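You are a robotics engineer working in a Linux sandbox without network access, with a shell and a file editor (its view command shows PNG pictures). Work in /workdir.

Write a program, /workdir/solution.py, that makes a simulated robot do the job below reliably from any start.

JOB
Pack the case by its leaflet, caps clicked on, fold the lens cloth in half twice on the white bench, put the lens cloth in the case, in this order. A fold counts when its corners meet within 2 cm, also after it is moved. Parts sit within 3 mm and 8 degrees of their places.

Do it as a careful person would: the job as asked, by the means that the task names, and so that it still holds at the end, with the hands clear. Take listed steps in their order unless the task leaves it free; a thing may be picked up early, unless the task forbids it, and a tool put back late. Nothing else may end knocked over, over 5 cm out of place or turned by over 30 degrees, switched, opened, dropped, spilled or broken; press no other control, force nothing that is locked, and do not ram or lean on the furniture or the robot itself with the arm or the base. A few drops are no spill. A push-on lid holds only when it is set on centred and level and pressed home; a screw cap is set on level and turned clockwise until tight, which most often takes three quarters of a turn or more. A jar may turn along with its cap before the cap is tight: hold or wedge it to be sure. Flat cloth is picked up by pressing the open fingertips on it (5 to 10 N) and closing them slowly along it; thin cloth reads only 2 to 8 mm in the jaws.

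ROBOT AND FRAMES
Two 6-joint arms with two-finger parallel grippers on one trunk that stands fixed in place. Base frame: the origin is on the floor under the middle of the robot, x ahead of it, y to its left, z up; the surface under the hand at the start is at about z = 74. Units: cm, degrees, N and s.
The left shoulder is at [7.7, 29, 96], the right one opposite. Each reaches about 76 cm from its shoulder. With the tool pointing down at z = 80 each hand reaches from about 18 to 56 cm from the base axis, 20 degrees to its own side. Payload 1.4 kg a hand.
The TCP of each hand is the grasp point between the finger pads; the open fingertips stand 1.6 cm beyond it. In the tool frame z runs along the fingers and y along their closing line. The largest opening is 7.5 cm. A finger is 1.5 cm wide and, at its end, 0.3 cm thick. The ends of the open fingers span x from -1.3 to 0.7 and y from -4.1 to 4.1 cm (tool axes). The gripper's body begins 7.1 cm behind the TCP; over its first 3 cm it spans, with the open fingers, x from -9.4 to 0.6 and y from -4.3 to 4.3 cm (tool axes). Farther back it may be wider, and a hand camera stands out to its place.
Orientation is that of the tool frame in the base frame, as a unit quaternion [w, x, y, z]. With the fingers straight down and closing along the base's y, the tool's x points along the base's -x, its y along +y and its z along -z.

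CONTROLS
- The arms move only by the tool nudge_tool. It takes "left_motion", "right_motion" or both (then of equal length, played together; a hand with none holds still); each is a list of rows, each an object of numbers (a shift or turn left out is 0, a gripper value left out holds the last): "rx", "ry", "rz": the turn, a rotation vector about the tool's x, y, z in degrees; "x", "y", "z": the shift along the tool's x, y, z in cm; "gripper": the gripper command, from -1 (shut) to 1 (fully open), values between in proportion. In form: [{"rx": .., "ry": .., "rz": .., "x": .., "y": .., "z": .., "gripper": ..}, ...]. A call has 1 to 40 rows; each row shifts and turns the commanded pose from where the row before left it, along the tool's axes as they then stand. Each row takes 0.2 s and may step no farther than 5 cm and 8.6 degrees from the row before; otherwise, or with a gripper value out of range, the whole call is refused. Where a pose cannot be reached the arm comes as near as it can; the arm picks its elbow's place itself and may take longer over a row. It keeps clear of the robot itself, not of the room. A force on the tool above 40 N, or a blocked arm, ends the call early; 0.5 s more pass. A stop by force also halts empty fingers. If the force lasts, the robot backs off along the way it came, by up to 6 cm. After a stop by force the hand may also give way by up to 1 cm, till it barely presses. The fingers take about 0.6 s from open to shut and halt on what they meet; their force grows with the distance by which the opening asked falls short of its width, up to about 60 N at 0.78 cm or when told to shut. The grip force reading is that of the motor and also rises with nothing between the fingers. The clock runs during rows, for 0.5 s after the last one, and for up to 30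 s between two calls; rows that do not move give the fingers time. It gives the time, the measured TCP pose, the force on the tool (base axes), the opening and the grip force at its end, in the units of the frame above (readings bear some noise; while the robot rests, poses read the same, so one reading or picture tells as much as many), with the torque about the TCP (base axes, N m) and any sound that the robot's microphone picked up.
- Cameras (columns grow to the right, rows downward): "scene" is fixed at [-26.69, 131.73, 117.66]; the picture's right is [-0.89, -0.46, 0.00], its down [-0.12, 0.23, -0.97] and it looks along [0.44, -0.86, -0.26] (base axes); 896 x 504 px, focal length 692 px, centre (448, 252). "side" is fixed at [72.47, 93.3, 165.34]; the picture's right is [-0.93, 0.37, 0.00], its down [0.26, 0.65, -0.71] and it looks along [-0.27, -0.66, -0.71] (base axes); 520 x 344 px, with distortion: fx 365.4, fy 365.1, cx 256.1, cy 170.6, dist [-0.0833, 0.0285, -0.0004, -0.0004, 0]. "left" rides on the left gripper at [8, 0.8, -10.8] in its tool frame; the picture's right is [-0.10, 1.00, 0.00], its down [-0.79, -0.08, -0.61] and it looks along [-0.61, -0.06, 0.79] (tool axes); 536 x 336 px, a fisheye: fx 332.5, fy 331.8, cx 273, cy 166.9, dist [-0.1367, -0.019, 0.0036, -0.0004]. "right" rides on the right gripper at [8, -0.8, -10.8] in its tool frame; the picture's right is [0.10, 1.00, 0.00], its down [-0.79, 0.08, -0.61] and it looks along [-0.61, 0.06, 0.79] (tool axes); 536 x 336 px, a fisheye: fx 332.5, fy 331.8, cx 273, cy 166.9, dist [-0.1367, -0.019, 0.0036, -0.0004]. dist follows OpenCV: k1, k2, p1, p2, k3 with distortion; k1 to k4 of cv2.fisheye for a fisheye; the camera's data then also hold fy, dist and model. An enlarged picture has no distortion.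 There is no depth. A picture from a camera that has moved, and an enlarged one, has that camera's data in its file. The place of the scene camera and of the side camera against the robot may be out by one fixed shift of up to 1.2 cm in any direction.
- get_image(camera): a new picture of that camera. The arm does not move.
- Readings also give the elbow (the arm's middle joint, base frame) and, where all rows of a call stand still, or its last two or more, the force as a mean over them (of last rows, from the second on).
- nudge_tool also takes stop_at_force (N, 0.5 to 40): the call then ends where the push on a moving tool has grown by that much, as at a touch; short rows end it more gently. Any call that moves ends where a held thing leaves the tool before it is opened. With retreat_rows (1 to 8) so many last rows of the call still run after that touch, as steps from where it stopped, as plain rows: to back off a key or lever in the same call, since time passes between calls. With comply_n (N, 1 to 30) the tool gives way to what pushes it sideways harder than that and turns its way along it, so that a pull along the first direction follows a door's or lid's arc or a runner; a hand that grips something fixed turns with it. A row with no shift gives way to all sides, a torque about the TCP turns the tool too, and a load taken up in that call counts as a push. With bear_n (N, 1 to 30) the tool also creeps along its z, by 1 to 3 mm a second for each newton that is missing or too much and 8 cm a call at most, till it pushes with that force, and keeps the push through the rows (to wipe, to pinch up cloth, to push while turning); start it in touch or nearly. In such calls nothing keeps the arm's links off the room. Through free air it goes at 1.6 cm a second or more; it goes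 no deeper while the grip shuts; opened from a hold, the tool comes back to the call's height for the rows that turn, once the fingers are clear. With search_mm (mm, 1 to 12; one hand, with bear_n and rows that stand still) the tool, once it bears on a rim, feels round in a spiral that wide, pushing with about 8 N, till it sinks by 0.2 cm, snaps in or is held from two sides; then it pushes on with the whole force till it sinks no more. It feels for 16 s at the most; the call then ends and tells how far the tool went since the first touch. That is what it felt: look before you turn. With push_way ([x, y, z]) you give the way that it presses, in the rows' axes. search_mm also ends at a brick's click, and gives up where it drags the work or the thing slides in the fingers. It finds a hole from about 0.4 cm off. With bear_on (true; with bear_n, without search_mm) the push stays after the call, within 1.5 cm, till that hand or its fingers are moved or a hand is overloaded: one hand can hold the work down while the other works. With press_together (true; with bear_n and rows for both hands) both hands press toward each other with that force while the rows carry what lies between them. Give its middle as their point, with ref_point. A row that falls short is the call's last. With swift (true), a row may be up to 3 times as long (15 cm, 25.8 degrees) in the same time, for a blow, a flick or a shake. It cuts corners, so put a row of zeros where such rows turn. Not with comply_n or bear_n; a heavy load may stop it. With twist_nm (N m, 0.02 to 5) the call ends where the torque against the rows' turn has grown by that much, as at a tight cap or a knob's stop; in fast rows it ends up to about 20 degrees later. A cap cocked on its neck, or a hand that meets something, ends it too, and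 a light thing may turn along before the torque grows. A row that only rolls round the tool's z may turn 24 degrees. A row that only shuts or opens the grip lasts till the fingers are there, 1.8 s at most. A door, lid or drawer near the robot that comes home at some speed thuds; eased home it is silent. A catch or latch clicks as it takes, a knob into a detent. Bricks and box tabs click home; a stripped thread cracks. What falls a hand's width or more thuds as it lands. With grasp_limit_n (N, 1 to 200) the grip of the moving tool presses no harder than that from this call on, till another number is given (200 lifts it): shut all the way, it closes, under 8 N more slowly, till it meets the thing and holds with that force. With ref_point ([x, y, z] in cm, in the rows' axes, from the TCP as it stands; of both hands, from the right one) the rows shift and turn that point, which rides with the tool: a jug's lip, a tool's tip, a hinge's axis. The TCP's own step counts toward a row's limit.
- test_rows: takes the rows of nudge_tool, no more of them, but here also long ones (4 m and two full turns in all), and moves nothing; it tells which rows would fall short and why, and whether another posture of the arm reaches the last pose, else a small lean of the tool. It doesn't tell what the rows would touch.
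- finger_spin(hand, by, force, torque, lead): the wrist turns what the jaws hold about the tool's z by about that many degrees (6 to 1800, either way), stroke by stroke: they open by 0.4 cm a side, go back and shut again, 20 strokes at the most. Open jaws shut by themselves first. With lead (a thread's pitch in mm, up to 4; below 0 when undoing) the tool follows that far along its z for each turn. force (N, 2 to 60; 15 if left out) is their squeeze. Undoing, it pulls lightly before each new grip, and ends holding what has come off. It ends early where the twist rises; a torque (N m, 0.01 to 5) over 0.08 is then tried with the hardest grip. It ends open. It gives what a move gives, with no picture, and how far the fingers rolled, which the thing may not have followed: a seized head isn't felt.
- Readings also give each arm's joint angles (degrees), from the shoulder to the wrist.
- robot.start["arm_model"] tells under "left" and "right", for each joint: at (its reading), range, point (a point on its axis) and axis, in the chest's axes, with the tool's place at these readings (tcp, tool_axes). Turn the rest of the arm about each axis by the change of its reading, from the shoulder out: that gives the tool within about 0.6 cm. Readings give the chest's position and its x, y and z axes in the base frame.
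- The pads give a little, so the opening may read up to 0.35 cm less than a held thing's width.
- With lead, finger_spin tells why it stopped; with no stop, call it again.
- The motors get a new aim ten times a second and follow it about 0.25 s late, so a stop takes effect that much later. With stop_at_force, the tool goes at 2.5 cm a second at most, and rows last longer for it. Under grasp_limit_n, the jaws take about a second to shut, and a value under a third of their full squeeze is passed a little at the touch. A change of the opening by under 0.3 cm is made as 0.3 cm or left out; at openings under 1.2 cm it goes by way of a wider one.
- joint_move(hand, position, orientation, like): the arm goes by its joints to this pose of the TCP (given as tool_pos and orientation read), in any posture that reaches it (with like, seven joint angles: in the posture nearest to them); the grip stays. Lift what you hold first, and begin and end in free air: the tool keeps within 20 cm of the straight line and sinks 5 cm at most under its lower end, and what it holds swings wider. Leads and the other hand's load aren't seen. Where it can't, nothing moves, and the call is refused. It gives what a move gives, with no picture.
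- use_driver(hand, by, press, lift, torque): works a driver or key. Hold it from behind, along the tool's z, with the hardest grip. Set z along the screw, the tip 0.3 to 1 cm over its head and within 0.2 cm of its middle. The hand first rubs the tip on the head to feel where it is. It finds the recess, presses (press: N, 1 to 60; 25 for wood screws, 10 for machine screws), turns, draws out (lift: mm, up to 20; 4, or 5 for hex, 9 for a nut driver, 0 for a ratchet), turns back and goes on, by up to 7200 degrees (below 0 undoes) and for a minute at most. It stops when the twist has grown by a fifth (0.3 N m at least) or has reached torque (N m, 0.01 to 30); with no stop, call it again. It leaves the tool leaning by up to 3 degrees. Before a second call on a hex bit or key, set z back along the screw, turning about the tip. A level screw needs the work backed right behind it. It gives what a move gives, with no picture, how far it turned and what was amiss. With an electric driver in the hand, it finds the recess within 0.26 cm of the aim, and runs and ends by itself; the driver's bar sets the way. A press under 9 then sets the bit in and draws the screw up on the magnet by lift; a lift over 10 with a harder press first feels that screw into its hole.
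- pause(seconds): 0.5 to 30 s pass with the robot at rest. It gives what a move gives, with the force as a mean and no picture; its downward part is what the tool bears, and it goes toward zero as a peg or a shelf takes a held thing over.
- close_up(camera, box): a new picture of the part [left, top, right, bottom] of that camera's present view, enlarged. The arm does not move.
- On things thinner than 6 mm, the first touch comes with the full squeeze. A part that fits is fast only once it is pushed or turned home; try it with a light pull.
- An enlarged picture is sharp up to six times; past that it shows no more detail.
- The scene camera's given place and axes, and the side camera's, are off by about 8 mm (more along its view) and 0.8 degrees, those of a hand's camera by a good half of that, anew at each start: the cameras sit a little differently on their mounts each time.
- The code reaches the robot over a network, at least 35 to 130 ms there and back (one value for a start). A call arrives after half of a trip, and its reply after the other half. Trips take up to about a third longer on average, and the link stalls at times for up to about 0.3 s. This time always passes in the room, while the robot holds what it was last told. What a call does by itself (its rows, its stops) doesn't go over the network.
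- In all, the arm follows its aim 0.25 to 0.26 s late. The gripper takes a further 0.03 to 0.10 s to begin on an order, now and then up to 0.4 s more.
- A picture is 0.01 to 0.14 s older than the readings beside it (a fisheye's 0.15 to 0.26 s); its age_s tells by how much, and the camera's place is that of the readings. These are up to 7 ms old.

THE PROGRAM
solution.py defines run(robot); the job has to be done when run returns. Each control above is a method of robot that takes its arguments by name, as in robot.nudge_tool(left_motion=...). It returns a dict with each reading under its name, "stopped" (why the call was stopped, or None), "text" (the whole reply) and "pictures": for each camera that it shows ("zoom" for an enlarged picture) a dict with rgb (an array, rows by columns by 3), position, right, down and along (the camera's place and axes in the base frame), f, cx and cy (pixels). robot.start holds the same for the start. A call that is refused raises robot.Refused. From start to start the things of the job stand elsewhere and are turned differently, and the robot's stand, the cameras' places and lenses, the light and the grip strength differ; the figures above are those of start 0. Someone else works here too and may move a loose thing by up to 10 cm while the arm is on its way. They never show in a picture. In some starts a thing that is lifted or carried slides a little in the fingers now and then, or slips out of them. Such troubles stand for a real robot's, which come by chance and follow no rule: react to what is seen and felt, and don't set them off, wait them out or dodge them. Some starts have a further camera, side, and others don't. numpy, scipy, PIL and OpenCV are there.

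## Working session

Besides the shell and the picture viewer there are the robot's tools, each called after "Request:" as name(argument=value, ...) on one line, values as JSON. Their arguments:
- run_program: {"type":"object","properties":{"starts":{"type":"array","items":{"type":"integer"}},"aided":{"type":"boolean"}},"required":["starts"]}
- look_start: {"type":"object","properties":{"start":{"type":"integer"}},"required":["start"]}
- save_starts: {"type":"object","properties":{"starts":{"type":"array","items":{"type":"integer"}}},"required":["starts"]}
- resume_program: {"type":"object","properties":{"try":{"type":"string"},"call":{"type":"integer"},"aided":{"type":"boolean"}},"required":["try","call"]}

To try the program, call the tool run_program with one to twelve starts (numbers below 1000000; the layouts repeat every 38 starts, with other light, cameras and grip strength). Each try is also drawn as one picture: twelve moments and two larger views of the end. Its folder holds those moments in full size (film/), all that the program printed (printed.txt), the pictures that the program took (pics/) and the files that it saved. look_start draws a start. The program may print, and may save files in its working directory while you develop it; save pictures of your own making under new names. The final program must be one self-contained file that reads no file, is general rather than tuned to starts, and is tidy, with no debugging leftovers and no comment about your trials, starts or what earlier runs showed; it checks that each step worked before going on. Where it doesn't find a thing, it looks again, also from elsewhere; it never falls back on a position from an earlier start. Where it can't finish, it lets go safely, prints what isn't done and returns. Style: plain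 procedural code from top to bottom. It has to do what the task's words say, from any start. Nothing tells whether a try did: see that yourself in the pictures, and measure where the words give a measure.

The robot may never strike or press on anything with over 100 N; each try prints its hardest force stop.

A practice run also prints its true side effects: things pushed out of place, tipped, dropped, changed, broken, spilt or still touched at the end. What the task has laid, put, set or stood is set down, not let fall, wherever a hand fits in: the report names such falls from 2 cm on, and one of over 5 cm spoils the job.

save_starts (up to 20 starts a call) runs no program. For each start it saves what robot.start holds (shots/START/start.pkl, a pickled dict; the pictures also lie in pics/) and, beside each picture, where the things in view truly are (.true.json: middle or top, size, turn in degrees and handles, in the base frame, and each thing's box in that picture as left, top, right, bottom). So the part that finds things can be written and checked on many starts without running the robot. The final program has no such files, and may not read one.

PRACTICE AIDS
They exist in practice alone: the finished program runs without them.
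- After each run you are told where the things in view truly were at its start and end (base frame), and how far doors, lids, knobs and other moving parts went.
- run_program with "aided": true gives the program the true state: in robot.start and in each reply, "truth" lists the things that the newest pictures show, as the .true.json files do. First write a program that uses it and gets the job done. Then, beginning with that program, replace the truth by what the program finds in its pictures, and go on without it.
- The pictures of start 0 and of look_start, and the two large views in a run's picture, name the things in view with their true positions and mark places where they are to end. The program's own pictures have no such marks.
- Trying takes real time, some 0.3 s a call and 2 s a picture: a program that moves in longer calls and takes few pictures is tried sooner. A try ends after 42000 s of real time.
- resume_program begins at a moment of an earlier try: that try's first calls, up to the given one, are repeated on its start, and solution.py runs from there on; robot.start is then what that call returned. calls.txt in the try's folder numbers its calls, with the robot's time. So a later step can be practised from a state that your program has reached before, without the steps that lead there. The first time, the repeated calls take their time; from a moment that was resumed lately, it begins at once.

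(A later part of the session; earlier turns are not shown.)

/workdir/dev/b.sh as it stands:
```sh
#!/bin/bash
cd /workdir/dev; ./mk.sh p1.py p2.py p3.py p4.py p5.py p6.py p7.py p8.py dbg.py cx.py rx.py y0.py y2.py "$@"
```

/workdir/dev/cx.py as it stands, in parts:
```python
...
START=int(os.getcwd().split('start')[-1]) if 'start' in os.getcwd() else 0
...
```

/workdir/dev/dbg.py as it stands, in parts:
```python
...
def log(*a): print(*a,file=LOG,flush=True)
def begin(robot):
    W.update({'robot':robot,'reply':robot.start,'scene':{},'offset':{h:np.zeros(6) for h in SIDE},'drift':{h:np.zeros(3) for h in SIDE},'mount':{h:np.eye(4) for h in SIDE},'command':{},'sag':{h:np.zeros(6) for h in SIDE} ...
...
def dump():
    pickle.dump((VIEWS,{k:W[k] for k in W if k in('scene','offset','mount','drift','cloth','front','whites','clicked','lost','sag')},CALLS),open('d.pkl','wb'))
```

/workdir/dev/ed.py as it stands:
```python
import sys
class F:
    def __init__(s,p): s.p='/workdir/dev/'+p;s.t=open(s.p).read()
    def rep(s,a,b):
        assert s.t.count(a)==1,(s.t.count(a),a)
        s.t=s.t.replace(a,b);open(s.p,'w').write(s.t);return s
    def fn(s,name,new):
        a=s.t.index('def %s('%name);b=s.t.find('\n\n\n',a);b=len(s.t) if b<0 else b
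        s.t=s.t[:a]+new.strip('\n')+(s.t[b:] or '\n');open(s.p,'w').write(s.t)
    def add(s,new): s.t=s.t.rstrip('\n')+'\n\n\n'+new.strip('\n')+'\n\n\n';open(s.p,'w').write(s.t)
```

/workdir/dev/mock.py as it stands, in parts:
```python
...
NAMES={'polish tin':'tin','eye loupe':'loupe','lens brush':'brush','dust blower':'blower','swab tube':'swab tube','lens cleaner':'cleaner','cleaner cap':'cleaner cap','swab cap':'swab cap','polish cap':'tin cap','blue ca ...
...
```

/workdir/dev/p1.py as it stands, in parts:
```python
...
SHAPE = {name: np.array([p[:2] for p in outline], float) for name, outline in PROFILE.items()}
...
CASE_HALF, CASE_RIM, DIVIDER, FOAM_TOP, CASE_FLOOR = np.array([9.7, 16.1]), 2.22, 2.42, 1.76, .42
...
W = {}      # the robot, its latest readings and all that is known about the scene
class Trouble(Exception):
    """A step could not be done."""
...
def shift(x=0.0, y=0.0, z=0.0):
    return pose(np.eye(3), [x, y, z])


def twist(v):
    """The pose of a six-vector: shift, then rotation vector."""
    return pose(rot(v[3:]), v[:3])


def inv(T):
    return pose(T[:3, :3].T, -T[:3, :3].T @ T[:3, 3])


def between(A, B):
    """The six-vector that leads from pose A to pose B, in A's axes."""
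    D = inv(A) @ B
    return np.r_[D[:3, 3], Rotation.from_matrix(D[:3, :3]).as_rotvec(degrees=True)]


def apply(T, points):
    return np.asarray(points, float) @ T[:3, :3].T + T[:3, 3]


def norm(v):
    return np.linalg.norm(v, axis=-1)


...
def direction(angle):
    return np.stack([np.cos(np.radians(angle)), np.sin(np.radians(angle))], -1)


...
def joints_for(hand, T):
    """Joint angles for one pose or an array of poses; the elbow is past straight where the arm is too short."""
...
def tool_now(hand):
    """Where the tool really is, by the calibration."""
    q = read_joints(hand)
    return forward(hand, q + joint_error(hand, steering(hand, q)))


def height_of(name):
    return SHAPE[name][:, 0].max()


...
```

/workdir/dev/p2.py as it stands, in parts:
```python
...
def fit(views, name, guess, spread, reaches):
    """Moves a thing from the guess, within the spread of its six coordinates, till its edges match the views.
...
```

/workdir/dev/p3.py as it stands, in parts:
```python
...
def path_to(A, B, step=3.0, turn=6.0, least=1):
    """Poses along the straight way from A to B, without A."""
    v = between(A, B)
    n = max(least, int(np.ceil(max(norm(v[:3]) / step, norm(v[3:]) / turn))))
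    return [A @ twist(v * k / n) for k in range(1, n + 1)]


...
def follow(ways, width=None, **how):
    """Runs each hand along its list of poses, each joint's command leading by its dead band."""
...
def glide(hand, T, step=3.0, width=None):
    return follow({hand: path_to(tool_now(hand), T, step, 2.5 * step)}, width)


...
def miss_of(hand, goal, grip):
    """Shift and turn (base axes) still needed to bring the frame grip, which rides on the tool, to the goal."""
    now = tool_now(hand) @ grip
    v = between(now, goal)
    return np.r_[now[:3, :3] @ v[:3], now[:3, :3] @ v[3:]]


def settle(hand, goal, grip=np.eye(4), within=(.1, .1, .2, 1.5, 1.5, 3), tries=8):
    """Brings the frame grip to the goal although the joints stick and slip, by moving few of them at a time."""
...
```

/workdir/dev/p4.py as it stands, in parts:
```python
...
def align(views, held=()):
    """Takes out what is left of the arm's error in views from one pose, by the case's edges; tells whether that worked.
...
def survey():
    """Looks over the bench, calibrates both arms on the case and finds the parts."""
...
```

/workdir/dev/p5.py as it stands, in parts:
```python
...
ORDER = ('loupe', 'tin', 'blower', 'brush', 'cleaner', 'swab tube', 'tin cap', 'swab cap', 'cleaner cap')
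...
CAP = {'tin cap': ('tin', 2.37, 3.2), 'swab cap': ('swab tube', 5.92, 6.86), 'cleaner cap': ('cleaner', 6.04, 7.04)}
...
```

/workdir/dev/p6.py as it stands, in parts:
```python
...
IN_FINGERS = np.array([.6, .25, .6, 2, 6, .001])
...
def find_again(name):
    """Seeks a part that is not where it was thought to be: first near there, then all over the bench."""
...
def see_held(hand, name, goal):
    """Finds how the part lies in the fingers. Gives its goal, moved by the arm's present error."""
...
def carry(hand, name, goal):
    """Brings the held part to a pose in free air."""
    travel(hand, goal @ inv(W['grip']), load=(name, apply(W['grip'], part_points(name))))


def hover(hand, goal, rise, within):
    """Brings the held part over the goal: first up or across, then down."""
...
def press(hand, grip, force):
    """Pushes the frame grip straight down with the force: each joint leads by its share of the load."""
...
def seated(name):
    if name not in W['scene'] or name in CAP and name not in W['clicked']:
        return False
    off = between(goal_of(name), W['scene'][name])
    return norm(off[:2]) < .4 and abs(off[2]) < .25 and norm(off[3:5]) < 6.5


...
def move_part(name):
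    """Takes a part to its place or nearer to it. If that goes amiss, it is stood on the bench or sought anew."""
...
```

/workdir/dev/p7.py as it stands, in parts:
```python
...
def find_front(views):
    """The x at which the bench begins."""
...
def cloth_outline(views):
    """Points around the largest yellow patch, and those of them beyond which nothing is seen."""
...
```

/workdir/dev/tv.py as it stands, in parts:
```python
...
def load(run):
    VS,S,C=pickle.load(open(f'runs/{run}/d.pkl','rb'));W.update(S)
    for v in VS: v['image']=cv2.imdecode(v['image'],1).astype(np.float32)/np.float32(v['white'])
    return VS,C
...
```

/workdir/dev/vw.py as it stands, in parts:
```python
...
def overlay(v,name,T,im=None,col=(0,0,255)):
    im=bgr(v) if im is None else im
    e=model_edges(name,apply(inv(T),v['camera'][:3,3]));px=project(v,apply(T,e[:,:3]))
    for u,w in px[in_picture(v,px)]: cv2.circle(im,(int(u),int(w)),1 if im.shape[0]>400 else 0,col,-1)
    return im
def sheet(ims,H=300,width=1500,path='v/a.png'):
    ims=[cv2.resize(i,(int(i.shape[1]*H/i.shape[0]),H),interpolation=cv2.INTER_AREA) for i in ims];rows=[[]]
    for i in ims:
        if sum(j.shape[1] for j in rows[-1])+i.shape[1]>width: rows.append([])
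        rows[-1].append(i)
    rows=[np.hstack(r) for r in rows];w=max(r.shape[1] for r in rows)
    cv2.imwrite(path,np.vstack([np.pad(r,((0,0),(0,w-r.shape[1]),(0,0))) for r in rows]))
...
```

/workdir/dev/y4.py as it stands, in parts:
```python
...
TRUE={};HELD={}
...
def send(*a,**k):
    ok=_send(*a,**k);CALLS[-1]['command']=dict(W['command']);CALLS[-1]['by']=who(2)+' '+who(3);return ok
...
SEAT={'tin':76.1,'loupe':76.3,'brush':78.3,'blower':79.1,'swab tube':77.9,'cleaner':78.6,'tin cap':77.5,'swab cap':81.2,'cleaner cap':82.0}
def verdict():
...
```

```bash
cd /workdir/runs; ls 079_start44; for s in 38 64; do echo == $s; grep -v -e '^  fit' -e '  down' -e '  up ' 079_start$s/log.txt | ../dev/sq 130 | head -75; done
```

```text
calls.txt
d.pkl
film
film.png
log.txt
pics
printed.txt
solution.py
== 38
34 58.0 PLAN loupe right pitch 20.0 z 3.8 [30. 20.] [40. 20.] 
 held c53 v26 n3 .91 [-.42 .52 3.21] [1. 2.] err [.01 .05 -.07] tilt 1 grip [.1 .3 -.2]
 held c65 v30 n3 .88 [.07 -.08 1.84] [-. -.] err [.01 .09 -.05] tilt 1 grip [.1 .3 .1]
 held c70 v34 n3 .91 [.07 -.03 1.83] [. -.] err [-.02 .03 -.05] tilt 1 grip [.1 .3 -.]
 held c75 v38 n3 .88 [-.42 .04 -.23] [-. 7.] err [-.27 -.08 -.33] tilt 0 grip [-. .1 -7.]
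 IN .23
 held c80 v42 n3 .78 [-.62 .06 1.61] [1. 8.] err [-.18 -.11 -.4] tilt 0 grip [.1 .2 -8.]
 held c92 v46 n3 .69 .61 .71 .66 [.52 .07 2.12] [-1. -6.] err [-.01 .1 -.08] tilt 6 grip [.1 .3 .7]
 held c104 v50 n3 .86 [.06 -.03 1.76] [-. -1.] err [-.05 .1 -.12] tilt 1 grip [.1 .2 .2]
 held c109 v54 n3 .89 [-.43 .05 -.25] [-. 7.] err [-.17 .03 -.35] tilt 0 grip [. .1 -7.4]
 IN .25
 held c114 v58 n3 .78 [-.39 .07 1.3] [1. 8.] err [-.01 .06 -.5] tilt 1 grip [.3 -.1 -7.7]
 held c126 v62 n3 .91 [.11 .03 2.39] [-1. -5.] err [.03 .12 -.11] tilt 5 grip [.1 .3 .4]
 held c138 v66 n3 .87 [-.17 -.13 1.7] [-1. -2.] err [-.02 .08 -.09] tilt 3 grip [.1 .3 .1]
 held c150 v70 n3 .88 [-.1 .13 1.79] [-. -2.] err [-.01 .1 -.2] tilt 3 grip [.1 .3 .1]
 held c155 v74 n3 .93 [-.49 .16 -.2] [1. 8.] err [-.26 .03 -.3] tilt 1 grip [.1 .1 -8.1]
 IN .2
 held c160 v78 n3 .78 [-.46 .07 1.4] [1. 8.] err [.02 .11 -.5] tilt 0 grip [.3 -.1 -8.1]
 held c176 v82 n3 .9 [.42 -.01 2.24] [-1. -6.] err [-.02 .06 -.05] tilt 6 grip [.1 .3 .4]
 held c182 v86 n3 .88 [.09 -.05 1.89] [-. -2.] err [-.03 .1 -.1] tilt 2 grip [.1 .3 .2]
 held c187 v90 n3 .87 [.1 .01 1.31] [. -.] err [-.02 .07 -.08] tilt 1 grip [.1 .3 .]
 IN -1.31
 held c192 v94 n3 .9 [-.2 .12 1.48] [1. 1.] err [.02 .07 -.1] tilt 0 grip [.1 .3 -.5]
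 held c200 v98 n3 .87 [.12 .21 2.06] [1. -.] err [-.02 .12 -.12] tilt 1 grip [.1 .3 -.]
 held c205 v102 n3 .85 [.1 .16 1.73] [1. -.] err [-.01 .08 -.15] tilt 1 grip [.1 .3 -.]
 held c210 v106 n3 .86 [-.23 .07 1.19] [1. 8.] err [-.22 -.15 -.31] tilt 1 grip [. .1 -8.4]
 IN -1.19
 held c215 v110 n3 .76 [-.24 .08 1.51] [-. 2.] err [.02 -.03 -.17] tilt 1 grip [.1 .3 -1.5]
 held c225 v114 n3 .87 [.15 .05 1.85] [2. -1.] err [.01 .08 -.04] tilt 2 grip [.1 .3 .2]
 held c232 v118 n3 .91 [-.04 -.41 1.77] [. -.] err [.04 .06 -.12] tilt 0 grip [.1 .3 .1]
 held c239 v122 n3 .88 [-.04 -.17 1.83] [1. -.] err [. .04 -.06] tilt 0 grip [.1 .3 .2]
 held c244 v126 n3 .9 [.47 -.44 1.38] [-1. -1.] err [.02 .07 -.1] tilt 1 grip [.1 .2 .2]
 IN -1.38
 held c249 v130 n3 .79 [-.24 -.26 1.06] [. 7.] err [.07 .19 -.44] tilt 0 grip [.4 -.1 -6.9]
 TROUBLE <run_path>.Trouble: the loupe does not go in
 held c254 v134 n3 .87 [.23 -.02 2.02] [-. -6.] err [.25 .15 -.19] tilt 7 grip [.2 .2 -.4]
260 219.1 PLAN loupe right pitch 20.0 z 3.8 [40. 20.] [40. 20.] 
 held c281 v146 n3 .89 [.04 .39 3.42] [1. 1.] err [.02 .13 -.06] tilt 1 grip [. .1 -.1]
 held c292 v150 n3 .83 [-.05 -.1 1.69] [-. -.] err [.03 .1 -.1] tilt 1 grip [-. .1 .2]
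 held c299 v154 n3 .85 [.02 .03 1.68] [-. -.] err [-.01 .05 -.1] tilt 1 grip [-.1 .1 .1]
 held c304 v158 n3 .88 [-.45 .14 -.27] [. 8.] err [-.13 -.02 -.38] tilt 0 grip [. -.2 -7.8]
 IN .27
 held c309 v162 n3 .92 [-.27 .14 1.47] [. 1.] err [.05 .06 -.12] tilt 1 grip [-.1 .1 -.3]
 held c319 v166 n3 .89 [.1 -.14 1.77] [-. .] err [-.02 .08 -.12] tilt 1 grip [-. .1 .2]
 held c327 v170 n3 .84 [.04 .08 1.78] [1. .] err [.01 .08 -.1] tilt 1 grip [-.1 .1 .2]
 held c332 v174 n3 .89 [-.5 .07 -.23] [. 8.] err [-.22 -. -.33] tilt 0 grip [-. -.1 -7.8]
 IN .23
 held c337 v178 n3 .78 [-.69 .11 1.14] [2. 9.] err [-.14 -.11 -.37] tilt 1 grip [-. -.1 -8.]
 held c353 v182 n3 .67 .64 .69 .6 [.31 .04 1.95] [-1. -7.] err [-.06 .04 -.05] tilt 7 grip [-.1 .2 .5]
 held c360 v186 n3 .87 [-.23 .04 1.69] [-. -1.] err [-.03 .07 -.09] tilt 2 grip [-.1 .2 .1]
 held c365 v190 n3 .9 [-.54 .1 -.21] [. 8.] err [-.27 -. -.31] tilt 0 grip [-.1 -.1 -8.3]
 IN .21
 held c370 v194 n3 .8 [-.46 .05 1.39] [-. 8.] err [.12 .13 -.51] tilt 0 grip [.2 -.4 -8.1]
 held c386 v198 n3 .89 [.36 .17 2.24] [1. -6.] err [-.05 .13 -.06] tilt 6 grip [-.1 .1 .3]
 held c398 v202 n3 .87 [.06 -.24 1.78] [-. -2.] err [.06 .04 -.1] tilt 2 grip [-.1 .2 .1]
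 held c403 v206 n3 .89 [.17 .06 1.75] [. -2.] err [.07 .12 -.13] tilt 2 grip [-.1 .1 .1]
 held c408 v210 n3 .9 [-.38 .13 -.31] [. 7.] err [-.1 .1 -.41] tilt 0 grip [. -.2 -6.9]
 IN .31
 held c413 v214 n3 .94 [-.19 .13 1.36] [1. 1.] err [-.07 .07 -.12] tilt 1 grip [. .2 -.1]
 held c423 v218 n3 .9 [.07 .01 2.06] [. .] err [.07 .06 -.13] tilt 0 grip [-. .1 -.1]
 held c429 v222 n3 .84 [.04 .18 1.89] [1. .] err [.04 .06 .] tilt 1 grip [-.1 .1 .1]
 held c434 v226 n3 .87 [.52 . 1.4] [. -1.] err [-.01 .02 -.09] tilt 1 grip [-.1 .1 .3]
 IN -1.4
 held c439 v230 n3 .85 [-.22 .06 1.17] [1. 8.] err [-.18 -.06 -.33] tilt 0 grip [-.1 -.1 -7.9]
 held c455 v234 n3 .89 [.57 .15 2.02] [-1. -6.] err [-. .08 -.07] tilt 6 grip [-.1 .2 .6]
 held c467 v238 n3 .86 [-.13 -.16 1.74] [-. -1.] err [-.01 .09 -.05] tilt 1 grip [-.1 .1 .]
 held c472 v242 n3 .87 [.09 -.15 1.75] [-. -2.] err [.03 .12 -.13] tilt 2 grip [-.1 .2 .3]
 held c477 v246 n3 .89 [.84 -.51 1.39] [-1. -2.] err [.02 .05 -.09] tilt 2 grip [-.1 .1 .3]
 IN -1.4
 held c482 v250 n3 .87 [.47 -.41 1.39] [-. -1.] err [. .09 -.1] tilt 1 grip [-.1 .1 .3]
 TROUBLE <run_path>.Trouble: the loupe does not go in
 held c487 v254 n3 .97 [-.03 -.17 1.45] [-1. 1.] err [.13 .12 -.16] tilt 1 grip [-. .1 -.3]
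492 360.5 PLAN loupe right pitch 20.0 z 3.8 [40. 20.] [40. 20.] 
 held c514 v266 n3 .91 [.18 .42 3.26] [. 1.] err [-. .05 -.12] tilt 0 grip [.1 .1 .3]
 held c522 v270 n3 .85 [.07 .03 1.66] [-. .] err [.04 .09 -.13] tilt 1 grip [.2 .1 .1]
== 64
34 65.9 PLAN loupe right pitch 10.0 z 3.7 [-30. 10.] [9. 10.] 
 held c53 v26 n3 .88 [-.2 -.09 3.35] [-. .] err [.09 .05 -.14] tilt 1 grip [.1 .2 .2]
 held c60 v30 n3 .79 [.03 .04 1.61] [-. 1.] err [.1 .12 -.08] tilt 1 grip [.1 .2 .1]
 held c65 v34 n3 .84 [-.56 .08 -.16] [-. 8.] err [-.15 .09 -.27] tilt 0 grip [. .1 -7.4]
 IN .16
 held c70 v38 n2 .82 [-.39 .05 1.14] [. 7.] err [.29 .08 -.66] tilt 1 grip [.4 -.4 -5.9]
 held c85 v42 n3 .86 [-.08 .02 2.44] [1. -4.] err [.06 .02 -.05] tilt 3 grip [.1 .3 .9]
 held c92 v46 n3 .82 [-.06 .03 1.69] [. -1.] err [.06 .06 -.1] tilt 1 grip [. .2 .8]
 held c97 v50 n3 .86 [-.5 -.06 -.2] [. 8.] err [-.19 .05 -.3] tilt 0 grip [.1 .1 -7.2]
 IN .2
 held c102 v54 n3 .84 [-.07 -.04 2.23] [1. -.] err [.1 .08 -.05] tilt 0 grip [.1 .2 .6]
 held c109 v58 n2 .89 [-.43 -.01 1.74] [1. 2.] err [-.2 .06 .06] tilt 1 grip [-.1 .4 -.9]
 held c115 v62 n3 .81 [.17 -.05 1.58] [1. -.] err [.03 .12 -.1] tilt 0 grip [.1 .2 .9]
 held c121 v66 n3 .83 [-.16 -.12 1.61] [. 1.] err [.04 .1 -.08] tilt 0 grip [.1 .2 .4]
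 held c126 v70 n3 .85 [.43 -.21 1.39] [-. -1.] err [.08 .12 -.09] tilt 1 grip [.1 .2 1.2]
 IN -1.39
 held c131 v74 n3 .82 [-.13 -.24 1.61] [-. 1.] err [-.01 .11 -.07] tilt 1 grip [.1 .2 .4]
 held c136 v78 n3 .8 [.28 -.02 1.6] [-. -.] err [.02 .09 -.09] tilt 0 grip [.1 .2 .7]
 held c144 v82 n3 .86 [.23 .08 1.97] [. -1.] err [.05 .05 -.11] tilt 0 grip [.1 .3 1.1]
 held c149 v86 n3 .85 [.43 -.02 1.4] [. -1.] err [.06 .1 -.08] tilt 0 grip [. .3 1.2]
 IN -1.4
 held c154 v90 n3 .84 [.14 -.04 1.68] [. -.] err [. .03 -.1] tilt 0 grip [.1 .3 1.2]
 held c160 v94 n3 .82 [.11 .04 1.71] [. .] err [.07 .11 -.08] tilt 0 grip [.1 .2 1.1]
 held c169 v98 n3 .81 [.02 .14 1.84] [. 1.] err [.08 .08 -.04] tilt 1 grip [.1 .2 .9]
 held c174 v102 n3 .84 [.44 .15 1.41] [. -1.] err [.04 .07 -.07] tilt 0 grip [-. .2 1.1]
 IN -1.41
 held c179 v106 n3 .87 [.43 .15 2.01] [. -1.] err [.03 .06 -.08] tilt 0 grip [. .3 1.3]
 held c185 v110 n3 .84 [.1 -.19 1.77] [-. .] err [.09 .1 -.01] tilt 1 grip [.1 .2 .9]
 held c192 v114 n3 .74 .57 .69 .51 [-.13 -.12 1.65] [-1. 2.] err [.01 .06 -.14] tilt 1 grip [.1 .2 -1.]
 held c204 v118 n3 .85 [.07 -.04 1.92] [-. .] err [.04 .03 -.07] tilt 1 grip [.1 .2 .9]
 held c209 v122 n3 .83 [.31 -.04 1.36] [-. -1.] err [.03 .07 -.12] tilt 1 grip [.1 .2 1.6]
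 IN -1.36
 held c214 v126 n3 .76 [-.21 -.07 1.65] [-. 1.] err [-.01 .07 -.14] tilt 0 grip [.1 .2 .3]
 TROUBLE <run_path>.Trouble: the loupe does not go in
 held c219 v130 n3 .97 [.04 .15 2.14] [. -.] err [.16 .06 .04] tilt 1 grip [.1 .2 1.]
225 201.5 PLAN loupe right pitch 20.0 z 3.8 [30. 20.] [39. 20.] 
 held c248 v142 n3 .86 [.04 .2 3.32] [. 1.] err [.19 .16 -.07] tilt 1 grip [-. .1 -.]
 held c259 v146 n2 .87 [-.13 .1 1.55] [1. -.] err [. .03 -.03] tilt 1 grip [-.2 .2 .4]
 held c264 v150 n3 .82 [.06 .02 1.65] [1. -1.] err [.09 .09 -.13] tilt 1 grip [-.1 .1 .4]
 held c269 v154 n3 .85 [.31 -.17 1.39] [. -1.] err [.08 .09 -.1] tilt 1 grip [-.1 .1 .8]
 IN -1.39
 held c274 v158 n3 .82 [-.09 .06 1.55] [1. -.] err [.05 .12 -.14] tilt 0 grip [-.1 .1 .7]
 held c280 v162 n3 .85 [.08 -.09 1.95] [. -1.] err [.06 .11 -.04] tilt 1 grip [-.1 .1 .6]
 held c286 v166 n3 .82 [. -.09 1.66] [. -.] err [.01 .18 -.12] tilt 0 grip [-.1 .1 .5]
 held c291 v170 n3 .83 [.19 -.21 1.33] [-1. -1.] err [.01 .13 -.16] tilt 1 grip [-.1 .1 .4]
 IN -1.33
 held c296 v174 n3 .88 [-.3 .06 1.54] [-. 1.] err [.01 .13 -.14] tilt 1 grip [-.1 .1 -.1]
 held c301 v178 n3 .86 [-.09 -.02 1.93] [. -1.] err [-. .08 -.06] tilt 1 grip [-.1 .2 .7]
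 held c306 v182 n3 .88 [-.51 .05 -.21] [. 8.] err [-.16 .03 -.31] tilt 0 grip [-.1 -.1 -7.9]
 IN .21
 held c311 v186 n3 .86 [-.34 .22 2.06] [1. .] err [-.02 .1 -.13] tilt 1 grip [-.1 .1 .6]
 held c319 v190 n3 .82 [.16 -.05 1.67] [-. -.] err [.11 .12 -.11] tilt 1 grip [-.1 .1 .3]
 held c324 v194 n3 .86 [-.5 .01 -.14] [. 8.] err [-.24 -.11 -.24] tilt 0 grip [-.2 . -7.3]
 IN .14
 held c329 v198 n3 .71 .47 .69 .58 [-.16 .2 1.92] [1. .] err [.03 .09 -.17] tilt 1 grip [-.1 .1 .7]
 held c337 v202 n3 .85 [-.1 -.02 2.02] [. -.] err [-. .08 -.06] tilt 1 grip [-.1 .2 .9]
 held c342 v206 n3 .86 [. .14 1.92] [1. .] err [.08 .06 -.06] tilt 0 grip [-.1 .1 .6]
 held c347 v210 n2 .89 [-.03 .09 .03] [. -.] err [-.02 .1 -.05] tilt 0 grip [-.2 .2 .8]
 IN -.03
 seat v214 loupe .88 [-.01 .03 -. -.26 -.65] err [.03 .09 -.09] 0
354 271.0 PLAN tin right pitch .0 z 3.1 [-40. .] [49. .] 
 held c372 v226 n3 .95 [.18 -.04 3.45] [-1. -1.] err [.04 .07 -.03] tilt 1 grip [-. .2 .6]
 held c383 v230 n3 .96 [.02 .02 1.58] [-. -.] err [.12 .09 .] tilt 0 grip [-. .2 .6]
 held c388 v234 n3 .89 [.16 .21 .03] [1. -.] err [.07 .19 -.05] tilt 0 grip [.1 .2 .9]
 IN -.03
 seat v238 tin .85 [-.04 .03 .05 -.89 .05] err [.08 .02 -.03] 0
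395 303.0 PLAN blower right pitch .0 z 4.6 [10. .] [9. .] 
 held c413 v250 n3 .82 [.37 .16 3.66] [-2. 1.] err [.12 -.03 -.03] tilt 0 grip [.1 .3 -.4]
 held c424 v254 n3 .85 [.02 -.06 1.58] [1. .] err [.12 -.11 .] tilt 2 grip [.1 .2 -.4]
 held c429 v258 n3 .84 [-.11 .01 .01] [-. 2.] err [.09 -.06 -.07] tilt 1 grip [.1 -.1 -2.1]
 IN -.01
 seat v262 blower .9 [-.01 .04 .06 -.03 .29] err [.07 -.05 -.02] 0
436 334.3 PLAN brush right pitch 10.0 z 4.7 [40. 10.] [19. 10.] 
 held c457 v274 n3 .91 [.15 .4 3.15] [-. -1.] err [.07 .01 -.04] tilt 0 grip [-.1 .3 1.1]
 held c467 v278 n3 .87 [.04 .03 1.63] [. .] err [.08 .02 -.16] tilt 1 grip [-. .1 .8]
```

```bash
cd /workdir/runs; for s in 38 40 44 48 49 64; do echo == $s; awk '/PLAN/{printf "\n%s %s %s %s p%s:", $4,$5,$6,$7,$8} /^  IN/{printf " %s",$2} /clicked/{printf " C%s %s",$4,$6} /TROUBLE/{printf " T"}' 079_start$s/log.txt | sed 's/pitch//; s/ pz//' | awk '{printf "%s | ",$0}' | ../dev/sq 1500; echo; done; grep -l search_mm ../dev/*.py ../dev/old1/*.py
```

```text
== 38
 | loupe right 20.0: .23 .25 .2 -1.31 -1.19 -1.38 T | loupe right 20.0: .27 .23 .21 .31 -1.4 -1.4 T | loupe right 20.0: -1.4 .31 .22 -1.29 -1.39 -1.37 T | loupe right 20.0: -1.36 -1.38 .21 -1.37 -1.4 .14 T | loupe right 20.0: -1.38 -1.25 -1.38 -1.39 .03 .29 T | loupe right 20.0: -1.38 -1.36 .22 .2 -1.42 -1.42 T | loupe right 20.0: .18 .29 .08 .23 .28 -1.39 T | loupe right 20.0: -.0 | tin right 28.0: -.0 | blower right 28.0: -.18 | brush right 35.0: -1.37 -1.3 -.08 | cleaner right 41.0: -1.3 -.26 | swab tube right p46.0: .04 | tin cap right p28.0: -.04 C16 snap | swab cap right p46.0: -.08 -.33 C20 snap | cleaner cap right p41.0: -.02 C16 snap | 

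== 40
 | loupe right 20.0: -1.32 .32 .28 -1.39 .24 .3 T | loupe right 20.0: .36 .29 .37 -1.39 .11 -1.41 T | loupe right 20.0: .25 .29 .22 -1.36 .1 -1.33 T | loupe right 20.0: .17 -1.36 -1.38 .19 .21 .2 T | loupe right 20.0: .2 .21 .22 .19 -1.36 -1.36 T | loupe right 20.0: -1.38 .29 .23 -1.38 .28 -1.39 T | loupe right 20.0: .2 .27 .26 -1.18 .19 -1.33 T | loupe right 20.0: -1.25 .23 .22 -1.36 .13 .25 T | loupe right 28.0: .02 | tin right 20.0: -.04 | blower right 10.0: -.92 -1.1 .04 -1.09 -1.4 .15 T | blower right 10.0: -1.36 .02 | brush right 10.0: | brush right 10.0: | brush right 10.0: | brush left 28.0: -1.21 -1.35 -.13 | cleaner right 20.0: -.14 | swab tube right p28.0: -1.31 -1.31 -.05 | tin cap left p28.0: -.11 C20 snap | swab cap right p28.0: -.0 C12 snap | cleaner cap right p28.0: -.46 C24 snap | 

== 44
 | loupe right 28.0: -1.39 .33 -.23 | tin right 28.0: -.28 | blower right 35.0: .0 | brush right 41.0: -1.28 -.28 | cleaner right 46.0: -1.28 -1.37 -.15 | swab tube right p50.0: T | swab tube right p50.0: | swab tube right p50.0: -1.41 -1.4 -.4 | tin cap right p28.0: -.03 C12 snap | swab cap right p50.0: T | swab cap right p50.0: -.77 .21 4.0 T | swab cap right p50.0: | swab cap left p58.0: | 

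== 48
 | loupe right 28.0: .15 | tin right 35.0: | tin right 35.0: | tin right 35.0: .06 | blower right 41.0: -1.33 -1.33 -1.25 -1.53 .05 -1.07 T | blower right 46.0: -1.11 -1.25 -1.23 -1.5 -1.09 .0 | brush left 41.0: -1.22 -1.36 -1.31 -1.39 -1.41 -1.37 T | brush left 41.0: -.04 | cleaner right 50.0: -1.34 -1.42 -1.28 -1.57 -1.48 -1.48 T | cleaner right 50.0: -1.38 -1.68 -1.72 -1.54 -1.25 -1.46 T | cleaner right 50.0: -.69 | swab tube right p10.0: | swab tube left p50.0: -1.28 -.02 | tin cap left p28.0: -.63 -.65 .0 C16 snap | swab cap left p50.0: T | swab cap left p50.0: | else r[3][:2,3]);return r p: | 

== 49
 | loupe right 20.0: .19 | loupe right 28.0: -1.38 -1.37 -1.12 .04 | loupe right 28.0: -1.37 -1.39 -1.06 -1.35 .16 | loupe right 20.0: -.02 | loupe right 28.0: -1.12 .02 | loupe right 28.0: -1.32 -1.51 -.95 -.9 -.18 -1.08 T | loupe right 20.0: .2 | loupe right 20.0: -1.4 .29 T | loupe right 28.0: | 

== 64
 | loupe right 10.0: .16 .2 -1.39 -1.4 -1.41 -1.36 T | loupe right 20.0: -1.39 -1.33 .21 .14 -.03 | tin right .0: -.03 | blower right .0: -.01 | brush right 10.0: -.15 | cleaner right 20.0: -.11 | swab tube right p-10.0: -.16 | tin cap right p20.0: -.55 -.36 T | tin cap right p20.0: -.41 -.35 -.04 C20 snap | swab cap right p20.0: -.06 C12 snap | cleaner cap right p20.0: -.47 C16 snap | 
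```

```bash
cd /workdir/dev; cat vw.py; cat t76.py | head -30
```

```text
"""python3 vw.py H run:id,id,... ... -> v/a.png (views side by side, rows of 4)"""
from tv import *
def bgr(v): return np.ascontiguousarray((v['image'][...,::-1]*190).clip(0,255).astype(np.uint8))
def overlay(v,name,T,im=None,col=(0,0,255)):
    im=bgr(v) if im is None else im
    e=model_edges(name,apply(inv(T),v['camera'][:3,3]));px=project(v,apply(T,e[:,:3]))
    for u,w in px[in_picture(v,px)]: cv2.circle(im,(int(u),int(w)),1 if im.shape[0]>400 else 0,col,-1)
    return im
def sheet(ims,H=300,width=1500,path='v/a.png'):
    ims=[cv2.resize(i,(int(i.shape[1]*H/i.shape[0]),H),interpolation=cv2.INTER_AREA) for i in ims];rows=[[]]
    for i in ims:
        if sum(j.shape[1] for j in rows[-1])+i.shape[1]>width: rows.append([])
        rows[-1].append(i)
    rows=[np.hstack(r) for r in rows];w=max(r.shape[1] for r in rows)
    cv2.imwrite(path,np.vstack([np.pad(r,((0,0),(0,w-r.shape[1]),(0,0))) for r in rows]))
if __name__=='__main__':
    ims=[]
    for a in sys.argv[2:]:
        run,ids=a.split(':');VS,C=load(run)
        for i in eval('['+ids+']'):
            im=bgr(VS[i]);cv2.putText(im,f"{i} n{VS[i]['n']}",(4,30),0,im.shape[0]/500,(0,0,255),2);ims.append(im)
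    sheet(ims,int(sys.argv[1]))
from tv import *
ims=[]
for run,n,far,course in (('068_start61',99,[50.55,24.02],-58),('068_start68',109,[43.24,23.86],-38)):
    VS,C=load(run);v=[v for v in VS if v['n']==n][0];course+=90
    a=np.arange(-5,5,.05);P=np.array(far)+a[::-1,None,None]*direction(course)+a[::-1,None]*direction(course+90);px=project(v,np.dstack([P,np.full(P.shape[:2],74.15)]))
    c=sample(v['image'],px);ims+=[(c[...,::-1]*200).clip(0,255).astype(np.uint8),np.dstack([usable(v,px)*120,yellowness(c)*255,yellowness(c)*255]).astype(np.uint8)];print(c[170,100],yellowness(c)[170,100],v['white'],v['camera'][:3,3])
cv2.imwrite('v/a.png',np.hstack(ims))
```

```bash
cd /workdir/dev; cat tv.py; cat > t80.py <<'E'
from vw import *
VS,C=load('079_start38');ims=[]
for last in (38,42,54,58,106):
    vs=VS[last-3:last+1];W['scene']=dict(vs[0]['scene'])
    ok=align(vs[:2],['loupe'])
    for v in vs[2:]: v['other hand']=vs[0]['tool'],vs[0]['opening']
    ok2=align(vs[2:]);views=vs[:2]+vs[3:];G=W['scene']['loupe']
    for sp,re in ((IN_FINGERS,(.8,.5,.3,.15,.1)),(IN_FINGERS,(.25,.15,.1)),(IN_FINGERS/4,(.25,.15,.1)),(IN_FINGERS/4,(.8,.5,.3,.15,.1))):
        T,sh,n,_=fit(views,'loupe',G,sp,re);print(last,ok,ok2,re[0],sp[0],between(G,T).round(2),round(sh,2),n)
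    if last in(38,42):
        T=fit(views,'loupe',G,IN_FINGERS,(.8,.5,.3,.15,.1))[0]
        for v in views[1:]: ims.append(overlay(v,'loupe',T,overlay(v,'loupe',G,col=(0,255,0))))
sheet(ims,370)
E
python3 t80.py
```

```text
"""rectified views: python3 dev/tv.py run cx,cy half n0:n1 [z]"""
import sys,os,pickle;os.chdir('/workdir')
exec(''.join(open(f'dev/p{i}.py').read() for i in range(1,9)))
note=lambda *a:None
np.set_printoptions(precision=2,suppress=True,linewidth=200)
def load(run):
    VS,S,C=pickle.load(open(f'runs/{run}/d.pkl','rb'));W.update(S)
    for v in VS: v['image']=cv2.imdecode(v['image'],1).astype(np.float32)/np.float32(v['white'])
    return VS,C
def rect_view(v,c,half,z=74.2,s=10):
    xs=c[0]+np.arange(half[0],-half[0],-1/s);ys=c[1]+np.arange(half[1],-half[1],-1/s);P=grid_points(xs,ys,z);px=project(v,P)
    im=(sample(v['image'],px)*in_picture(v,px)[:,None]).reshape(len(xs),len(ys),3);im=np.ascontiguousarray((im[...,::-1]*200).clip(0,255).astype(np.uint8))
    def at(p): return (int((c[1]+half[1]-p[1])*s),int((c[0]+half[0]-p[0])*s))
    for k in range(-40,80,5):
        cv2.line(im,at((k,c[1]+half[1])),at((k,c[1]+half[1]-.6)),(0,0,255));cv2.line(im,at((c[0]+half[0],k)),at((c[0]+half[0]-.6,k)),(0,0,255))
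    cv2.drawMarker(im,at((v['tool']@TIP)[:2,3]),(255,0,0),0,10);cv2.putText(im,f"{v['hand']} {v['n']}",(4,22),0,.45,(0,0,255))
    return im
if __name__=='__main__':
    ims=[]
    for a in sys.argv[1:]:
        run,c,ns=a.split(':');VS,C=load(run);c=np.array(eval(c));n0,n1=eval(ns)
        for v in VS:
            if n0<=v['n']<=n1 and v['dist'] is not None: ims.append(rect_view(v,c,(18,12)));print(v['n'],v['hand'],v['camera'][:3,3],(v['tool']@TIP)[:3,3])
    cv2.imwrite('v/a.png',np.hstack(ims))
38 True True 0.8 0.6 [-0.54  0.02 -0.2  -0.02  7.12  0.02] 0.9 340
38 True True 0.25 0.6 [ 0.01 -0.02 -0.03 -0.53 -0.75  0.  ] 0.93 365
38 True True 0.25 0.15 [ 0.   -0.   -0.03 -0.17 -0.67  0.  ] 0.93 367
38 True True 0.8 0.15 [-0.04 -0.   -0.   -0.19 -0.65  0.  ] 0.94 357
42 True True 0.8 0.6 [-0.04 -0.01  0.11  1.18  0.9  -0.01] 0.79 607
42 True True 0.25 0.6 [-0.05 -0.01  0.11  1.13  0.94 -0.01] 0.79 603
42 True True 0.25 0.15 [-0.04 -0.02  0.1   0.41  1.12 -0.  ] 0.83 606
42 True True 0.8 0.15 [-0.05 -0.02  0.11  0.49  1.08 -0.  ] 0.82 607
54 True True 0.8 0.6 [-0.47  0.01 -0.18 -0.3   7.46  0.02] 0.88 337
54 True True 0.25 0.6 [ 0.06 -0.05  0.01 -0.73 -0.73  0.  ] 0.95 356
54 True True 0.25 0.15 [ 0.04 -0.02  0.01 -0.22 -0.56 -0.  ] 0.95 355
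54 True True 0.8 0.15 [ 0.04 -0.02  0.01 -0.23 -0.57 -0.  ] 0.95 354
58 True True 0.8 0.6 [ 0.23 -0.03 -0.1   1.07  0.11  0.  ] 0.8 595
58 True True 0.25 0.6 [ 0.23 -0.03 -0.1   0.99  0.23  0.  ] 0.78 595
58 True True 0.25 0.15 [ 0.21 -0.04 -0.09  0.33  0.44  0.  ] 0.79 601
58 True True 0.8 0.15 [ 0.21 -0.04 -0.1   0.31  0.49  0.  ] 0.77 597
106 True True 0.8 0.6 [-0.63 -0.06 -0.11  0.11  8.07 -0.  ] 0.86 575
106 True True 0.25 0.6 [-0.05  0.01  0.02  0.01 -0.07 -0.  ] 0.86 581
106 True True 0.25 0.15 [-0.04  0.01  0.02 -0.   -0.07 -0.  ] 0.87 579
106 True True 0.8 0.15 [-0.05  0.01  0.02  0.01 -0.18  0.  ] 0.85 585
```

```bash
cd /workdir/dev; python3 - <<'E'
from ed import F
F('p4.py').fn('see_part','''
def see_part(views, name, guesses, spread, least=.5):
    """The part's pose near the first guess that fits well, or else near the best; None if none fits."""
    found = None
    for guess, leeway in [(guesses[0], .25)] + [(guess, 1) for guess in guesses]:
        T, share, count, _ = fit(views, name, guess, leeway * np.array(spread), (.8, .5, .3, .15, .1))
        if share > least and count > 30:
            found, least = T, share + .05
        if least > .75:
            break
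    return found
''')
E
cat > x32.py <<'E'
RNG=np.random.default_rng(START);RES={}
def slip_in(hand,goal,entry,name,kind):
    R=SHAPE[name][:2,1].max();way={'fwd':0,'back':180,'side':90}.get(kind,0);tilt=np.degrees(np.arcsin(.25/R));s=-1 if name in CAP else 1
    def at(a,rise,k): return goal@shift(*s*a*direction(way),rise)@twist([0,0,0,*k*tilt*direction(way+90),0])
    if kind in('direct','search'):
        hover(hand,goal,entry+.4,.07)
        if kind=='direct': glide(hand,shift(z=-.3)@goal@inv(W['grip']),.3)
        else:
            down=(W['command'][hand][:3,:3].T@[0,0,-1]).tolist()
            send({hand:[joints_for(hand,W['command'][hand])]*10},None,bear_n=5,search_mm=5,push_way=down)
        return
    if kind=='short':
        hover(hand,goal@shift(-.25),entry+.4,.07);glide(hand,shift(z=-.3)@goal@inv(W['grip']),.3);return
    glide(hand,at(-.45,entry+.8,1)@inv(W['grip']),.5);settle(hand,at(-.45,entry+.6,1),W['grip'],(.15,.15,.25,2,2,6))
    P=[tool_now(hand)]+[at(*p)@inv(W['grip']) for p in ((-.45,entry-.25,1),(.4,entry-.6,1),(.3,0,0),(0,-.4,0))]
    follow({hand:sum((path_to(A,B,.25,2) for A,B in zip(P,P[1:])),[])})
_ins=insert
def insert(hand,name,place):
    entry = CAP[name][2] - CAP[name][1] if name in CAP else FOAM_TOP - CASE_FLOOR
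    over = height_of(CAP[name][0]) - CAP[name][1] if name in CAP else entry
    carry(hand, name, shift(z=over + 2) @ place);goal=see_held(hand,name,place);hover(hand, goal, over + .8, .2);c0=TRUE['case'][0]
    for rnd in range(2 if name in CAP else 3):
        goal=see_held(hand,name,place);e=RNG.normal(0,.1,2)
        for kind in ('direct','short','fwd','back','side')+(('search',) if name not in CAP and rnd==0 else ()):
            c=TRUE['case'][0];slip_in(hand,goal@shift(*e),entry,name,kind)
            m=miss_of(hand,goal,W['grip']);z=TRUE[name][0][2]-SEAT[name];ok=z<(.45 if name in CAP else .7) and norm(m[:2])<.6
            RES.setdefault(kind,[]).append((name in CAP,int(ok)))
            log('   T',len(CALLS),kind,e,'OK' if ok else 'no',round(z,1),TRUE[name][1],-m[:3],'case',TRUE['case'][0]-c)
            if 'snap' in W['heard']: return
            press(hand,np.eye(4),0);glide(hand,shift(z=entry+1+m[2])@tool_now(hand),.4)
            if abs(TRUE[name][0][2]-SEAT[name]+miss_of(hand,goal,W['grip'])[2])>.5 or norm(TRUE['case'][0]-c0)>.3: log('   slid');goal=see_held(hand,name,place);c0=TRUE['case'][0]
    for kind in ('fwd','side','direct')*2:
        goal=see_held(hand,name,place);slip_in(hand,goal,entry,name,'direct' if name in CAP else kind)
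        if TRUE[name][0][2]-SEAT[name]<.6: return
        glide(hand,shift(z=1.2)@tool_now(hand),.4)
    raise Trouble('no')
_n4=note
def note(tag):
    if tag[0]=='up': HELD['g']=W['grip']
    elif tag[0]!='down': _n4(tag)
def run(robot):
    begin(robot)
    try:
        views=survey();W['front']=find_front(views);W['cloth']=cloth_outline(views)[0]
        for name in ORDER:
            for k in range(3):
                if not seated(name): move_part(name) if name in W['scene'] else find_again(name)
    except Exception: log(traceback.format_exc());print('FAILED',traceback.format_exc()[-100:])
    print({k:[f'{sum(o for c,o in v if c==cap)}/{sum(c==cap for c,o in v)}' for cap in(0,1)] for k,v in RES.items()})
    verdict();dump()
E
./b.sh y4.py x32.py; timeout 200 python3 mock.py 23; tail -20 /tmp/mock/log.txt | ./sq
```

```text
FAILED                                                                       ~~~~^^^^^^^^
KeyError: 'case'

{}
MOCK 23 done 25 calls 61 s sim 36 s real
34 45.8000000000001 PLAN loupe right pitch 20.0 z 3.8 [10. 20.] [40. 20.] 
 fit v15 .95 594 [.01 . -.]
 fit v17 .98 604 [.01 -. -.]
 held c49 v22 n3 .95 .98 .98 [-.05 -. 3.21] [. .] err [. . .] tilt 0 grip [. -. -.]
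Traceback (most recent call last):
 File "/workdir/solution.py", line 2120, in run
 if not seated(name): move_part(name) if name in W['scene'] else find_again(name)
 ~~~~~~~~~^^^^^^
 File "/workdir/solution.py", line 1333, in move_part
 insert(hand, name, end)
 ~~~~~~^^^^^^^^^^^^^^^^^
 File "/workdir/solution.py", line 2094, in insert
 carry(hand, name, shift(z=over + 2) @ place);goal=see_held(hand,name,place);hover(hand, goal, over + .8, .2);c0=TRUE['case'][0]
 ~~~~^^^^^^^^
KeyError: 'case'
```

```bash
cd /workdir/dev; python3 - <<'E'
from ed import F
F('mock.py').rep("        return r\n    def floor","        r['truth']=[{'name':k,'centre':apply(s.scene[n],[0,0,1.2 if n=='case' else SHAPE[n][:,0].max()/2]),'tilt':0} for k,n in NAMES.items()]\n        return r\n    def floor")
E
timeout 400 python3 mock.py 23; tail -20 /tmp/mock/log.txt | ./sq
```

```text
{'direct': ['18/18', '3/3'], 'short': ['18/18', '0/0'], 'fwd': ['9/18', '0/0'], 'back': ['14/18', '0/0'], 'side': ['16/18', '0/0'], 'search': ['0/6', '0/0']}
MOCK 23 done 697 calls 1197 s sim 157 s real
 T 910 direct [.08 .15] OK -.2 0 [.08 .09 -.02] case [. . .]
 ! 911 None heard: snap
 clicked swab cap 4 heard: snapheard: snap
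 ! 912 None heard: snap
 review loupe .0 0
 review tin .0 0
 review tin cap .0 0
 seat v228 swab cap .98 [.17 .17 -.01 -.15 .26] err [-.03 . .01] 0
918 1174.0000000000814 PLAN cleaner cap right pitch 41.0 z 2.8 [40. 41.] [20. 41.] 
 fit v229 1.00 252 [.01 .01 -.01]
 fit v231 .97 296 [. -. -.]
 held c930 v234 n2 1.0 .97 1.0 [-.02 .04 4.2] [-. -.] err [-.06 -.05 .01] tilt 0 grip [-. -. .1]
 held c934 v236 n2 1.0 [-.04 .01 2.85] [-. -.] err [-.06 -.05 .] tilt 0 grip [-. -. .1]
 ! 938 None heard: snap
 T 938 direct [-.13 .15] OK -.3 0 [-.17 .08 -.04] case [. . .]
 ! 939 None heard: snap
 clicked cleaner cap 4 heard: snapheard: snap
 ! 940 None heard: snap
 review loupe .0 0
 seat v240 cleaner cap 1.0 [-.09 .1 -.03 -.07 -.26] err [-.02 . .01] 0
```

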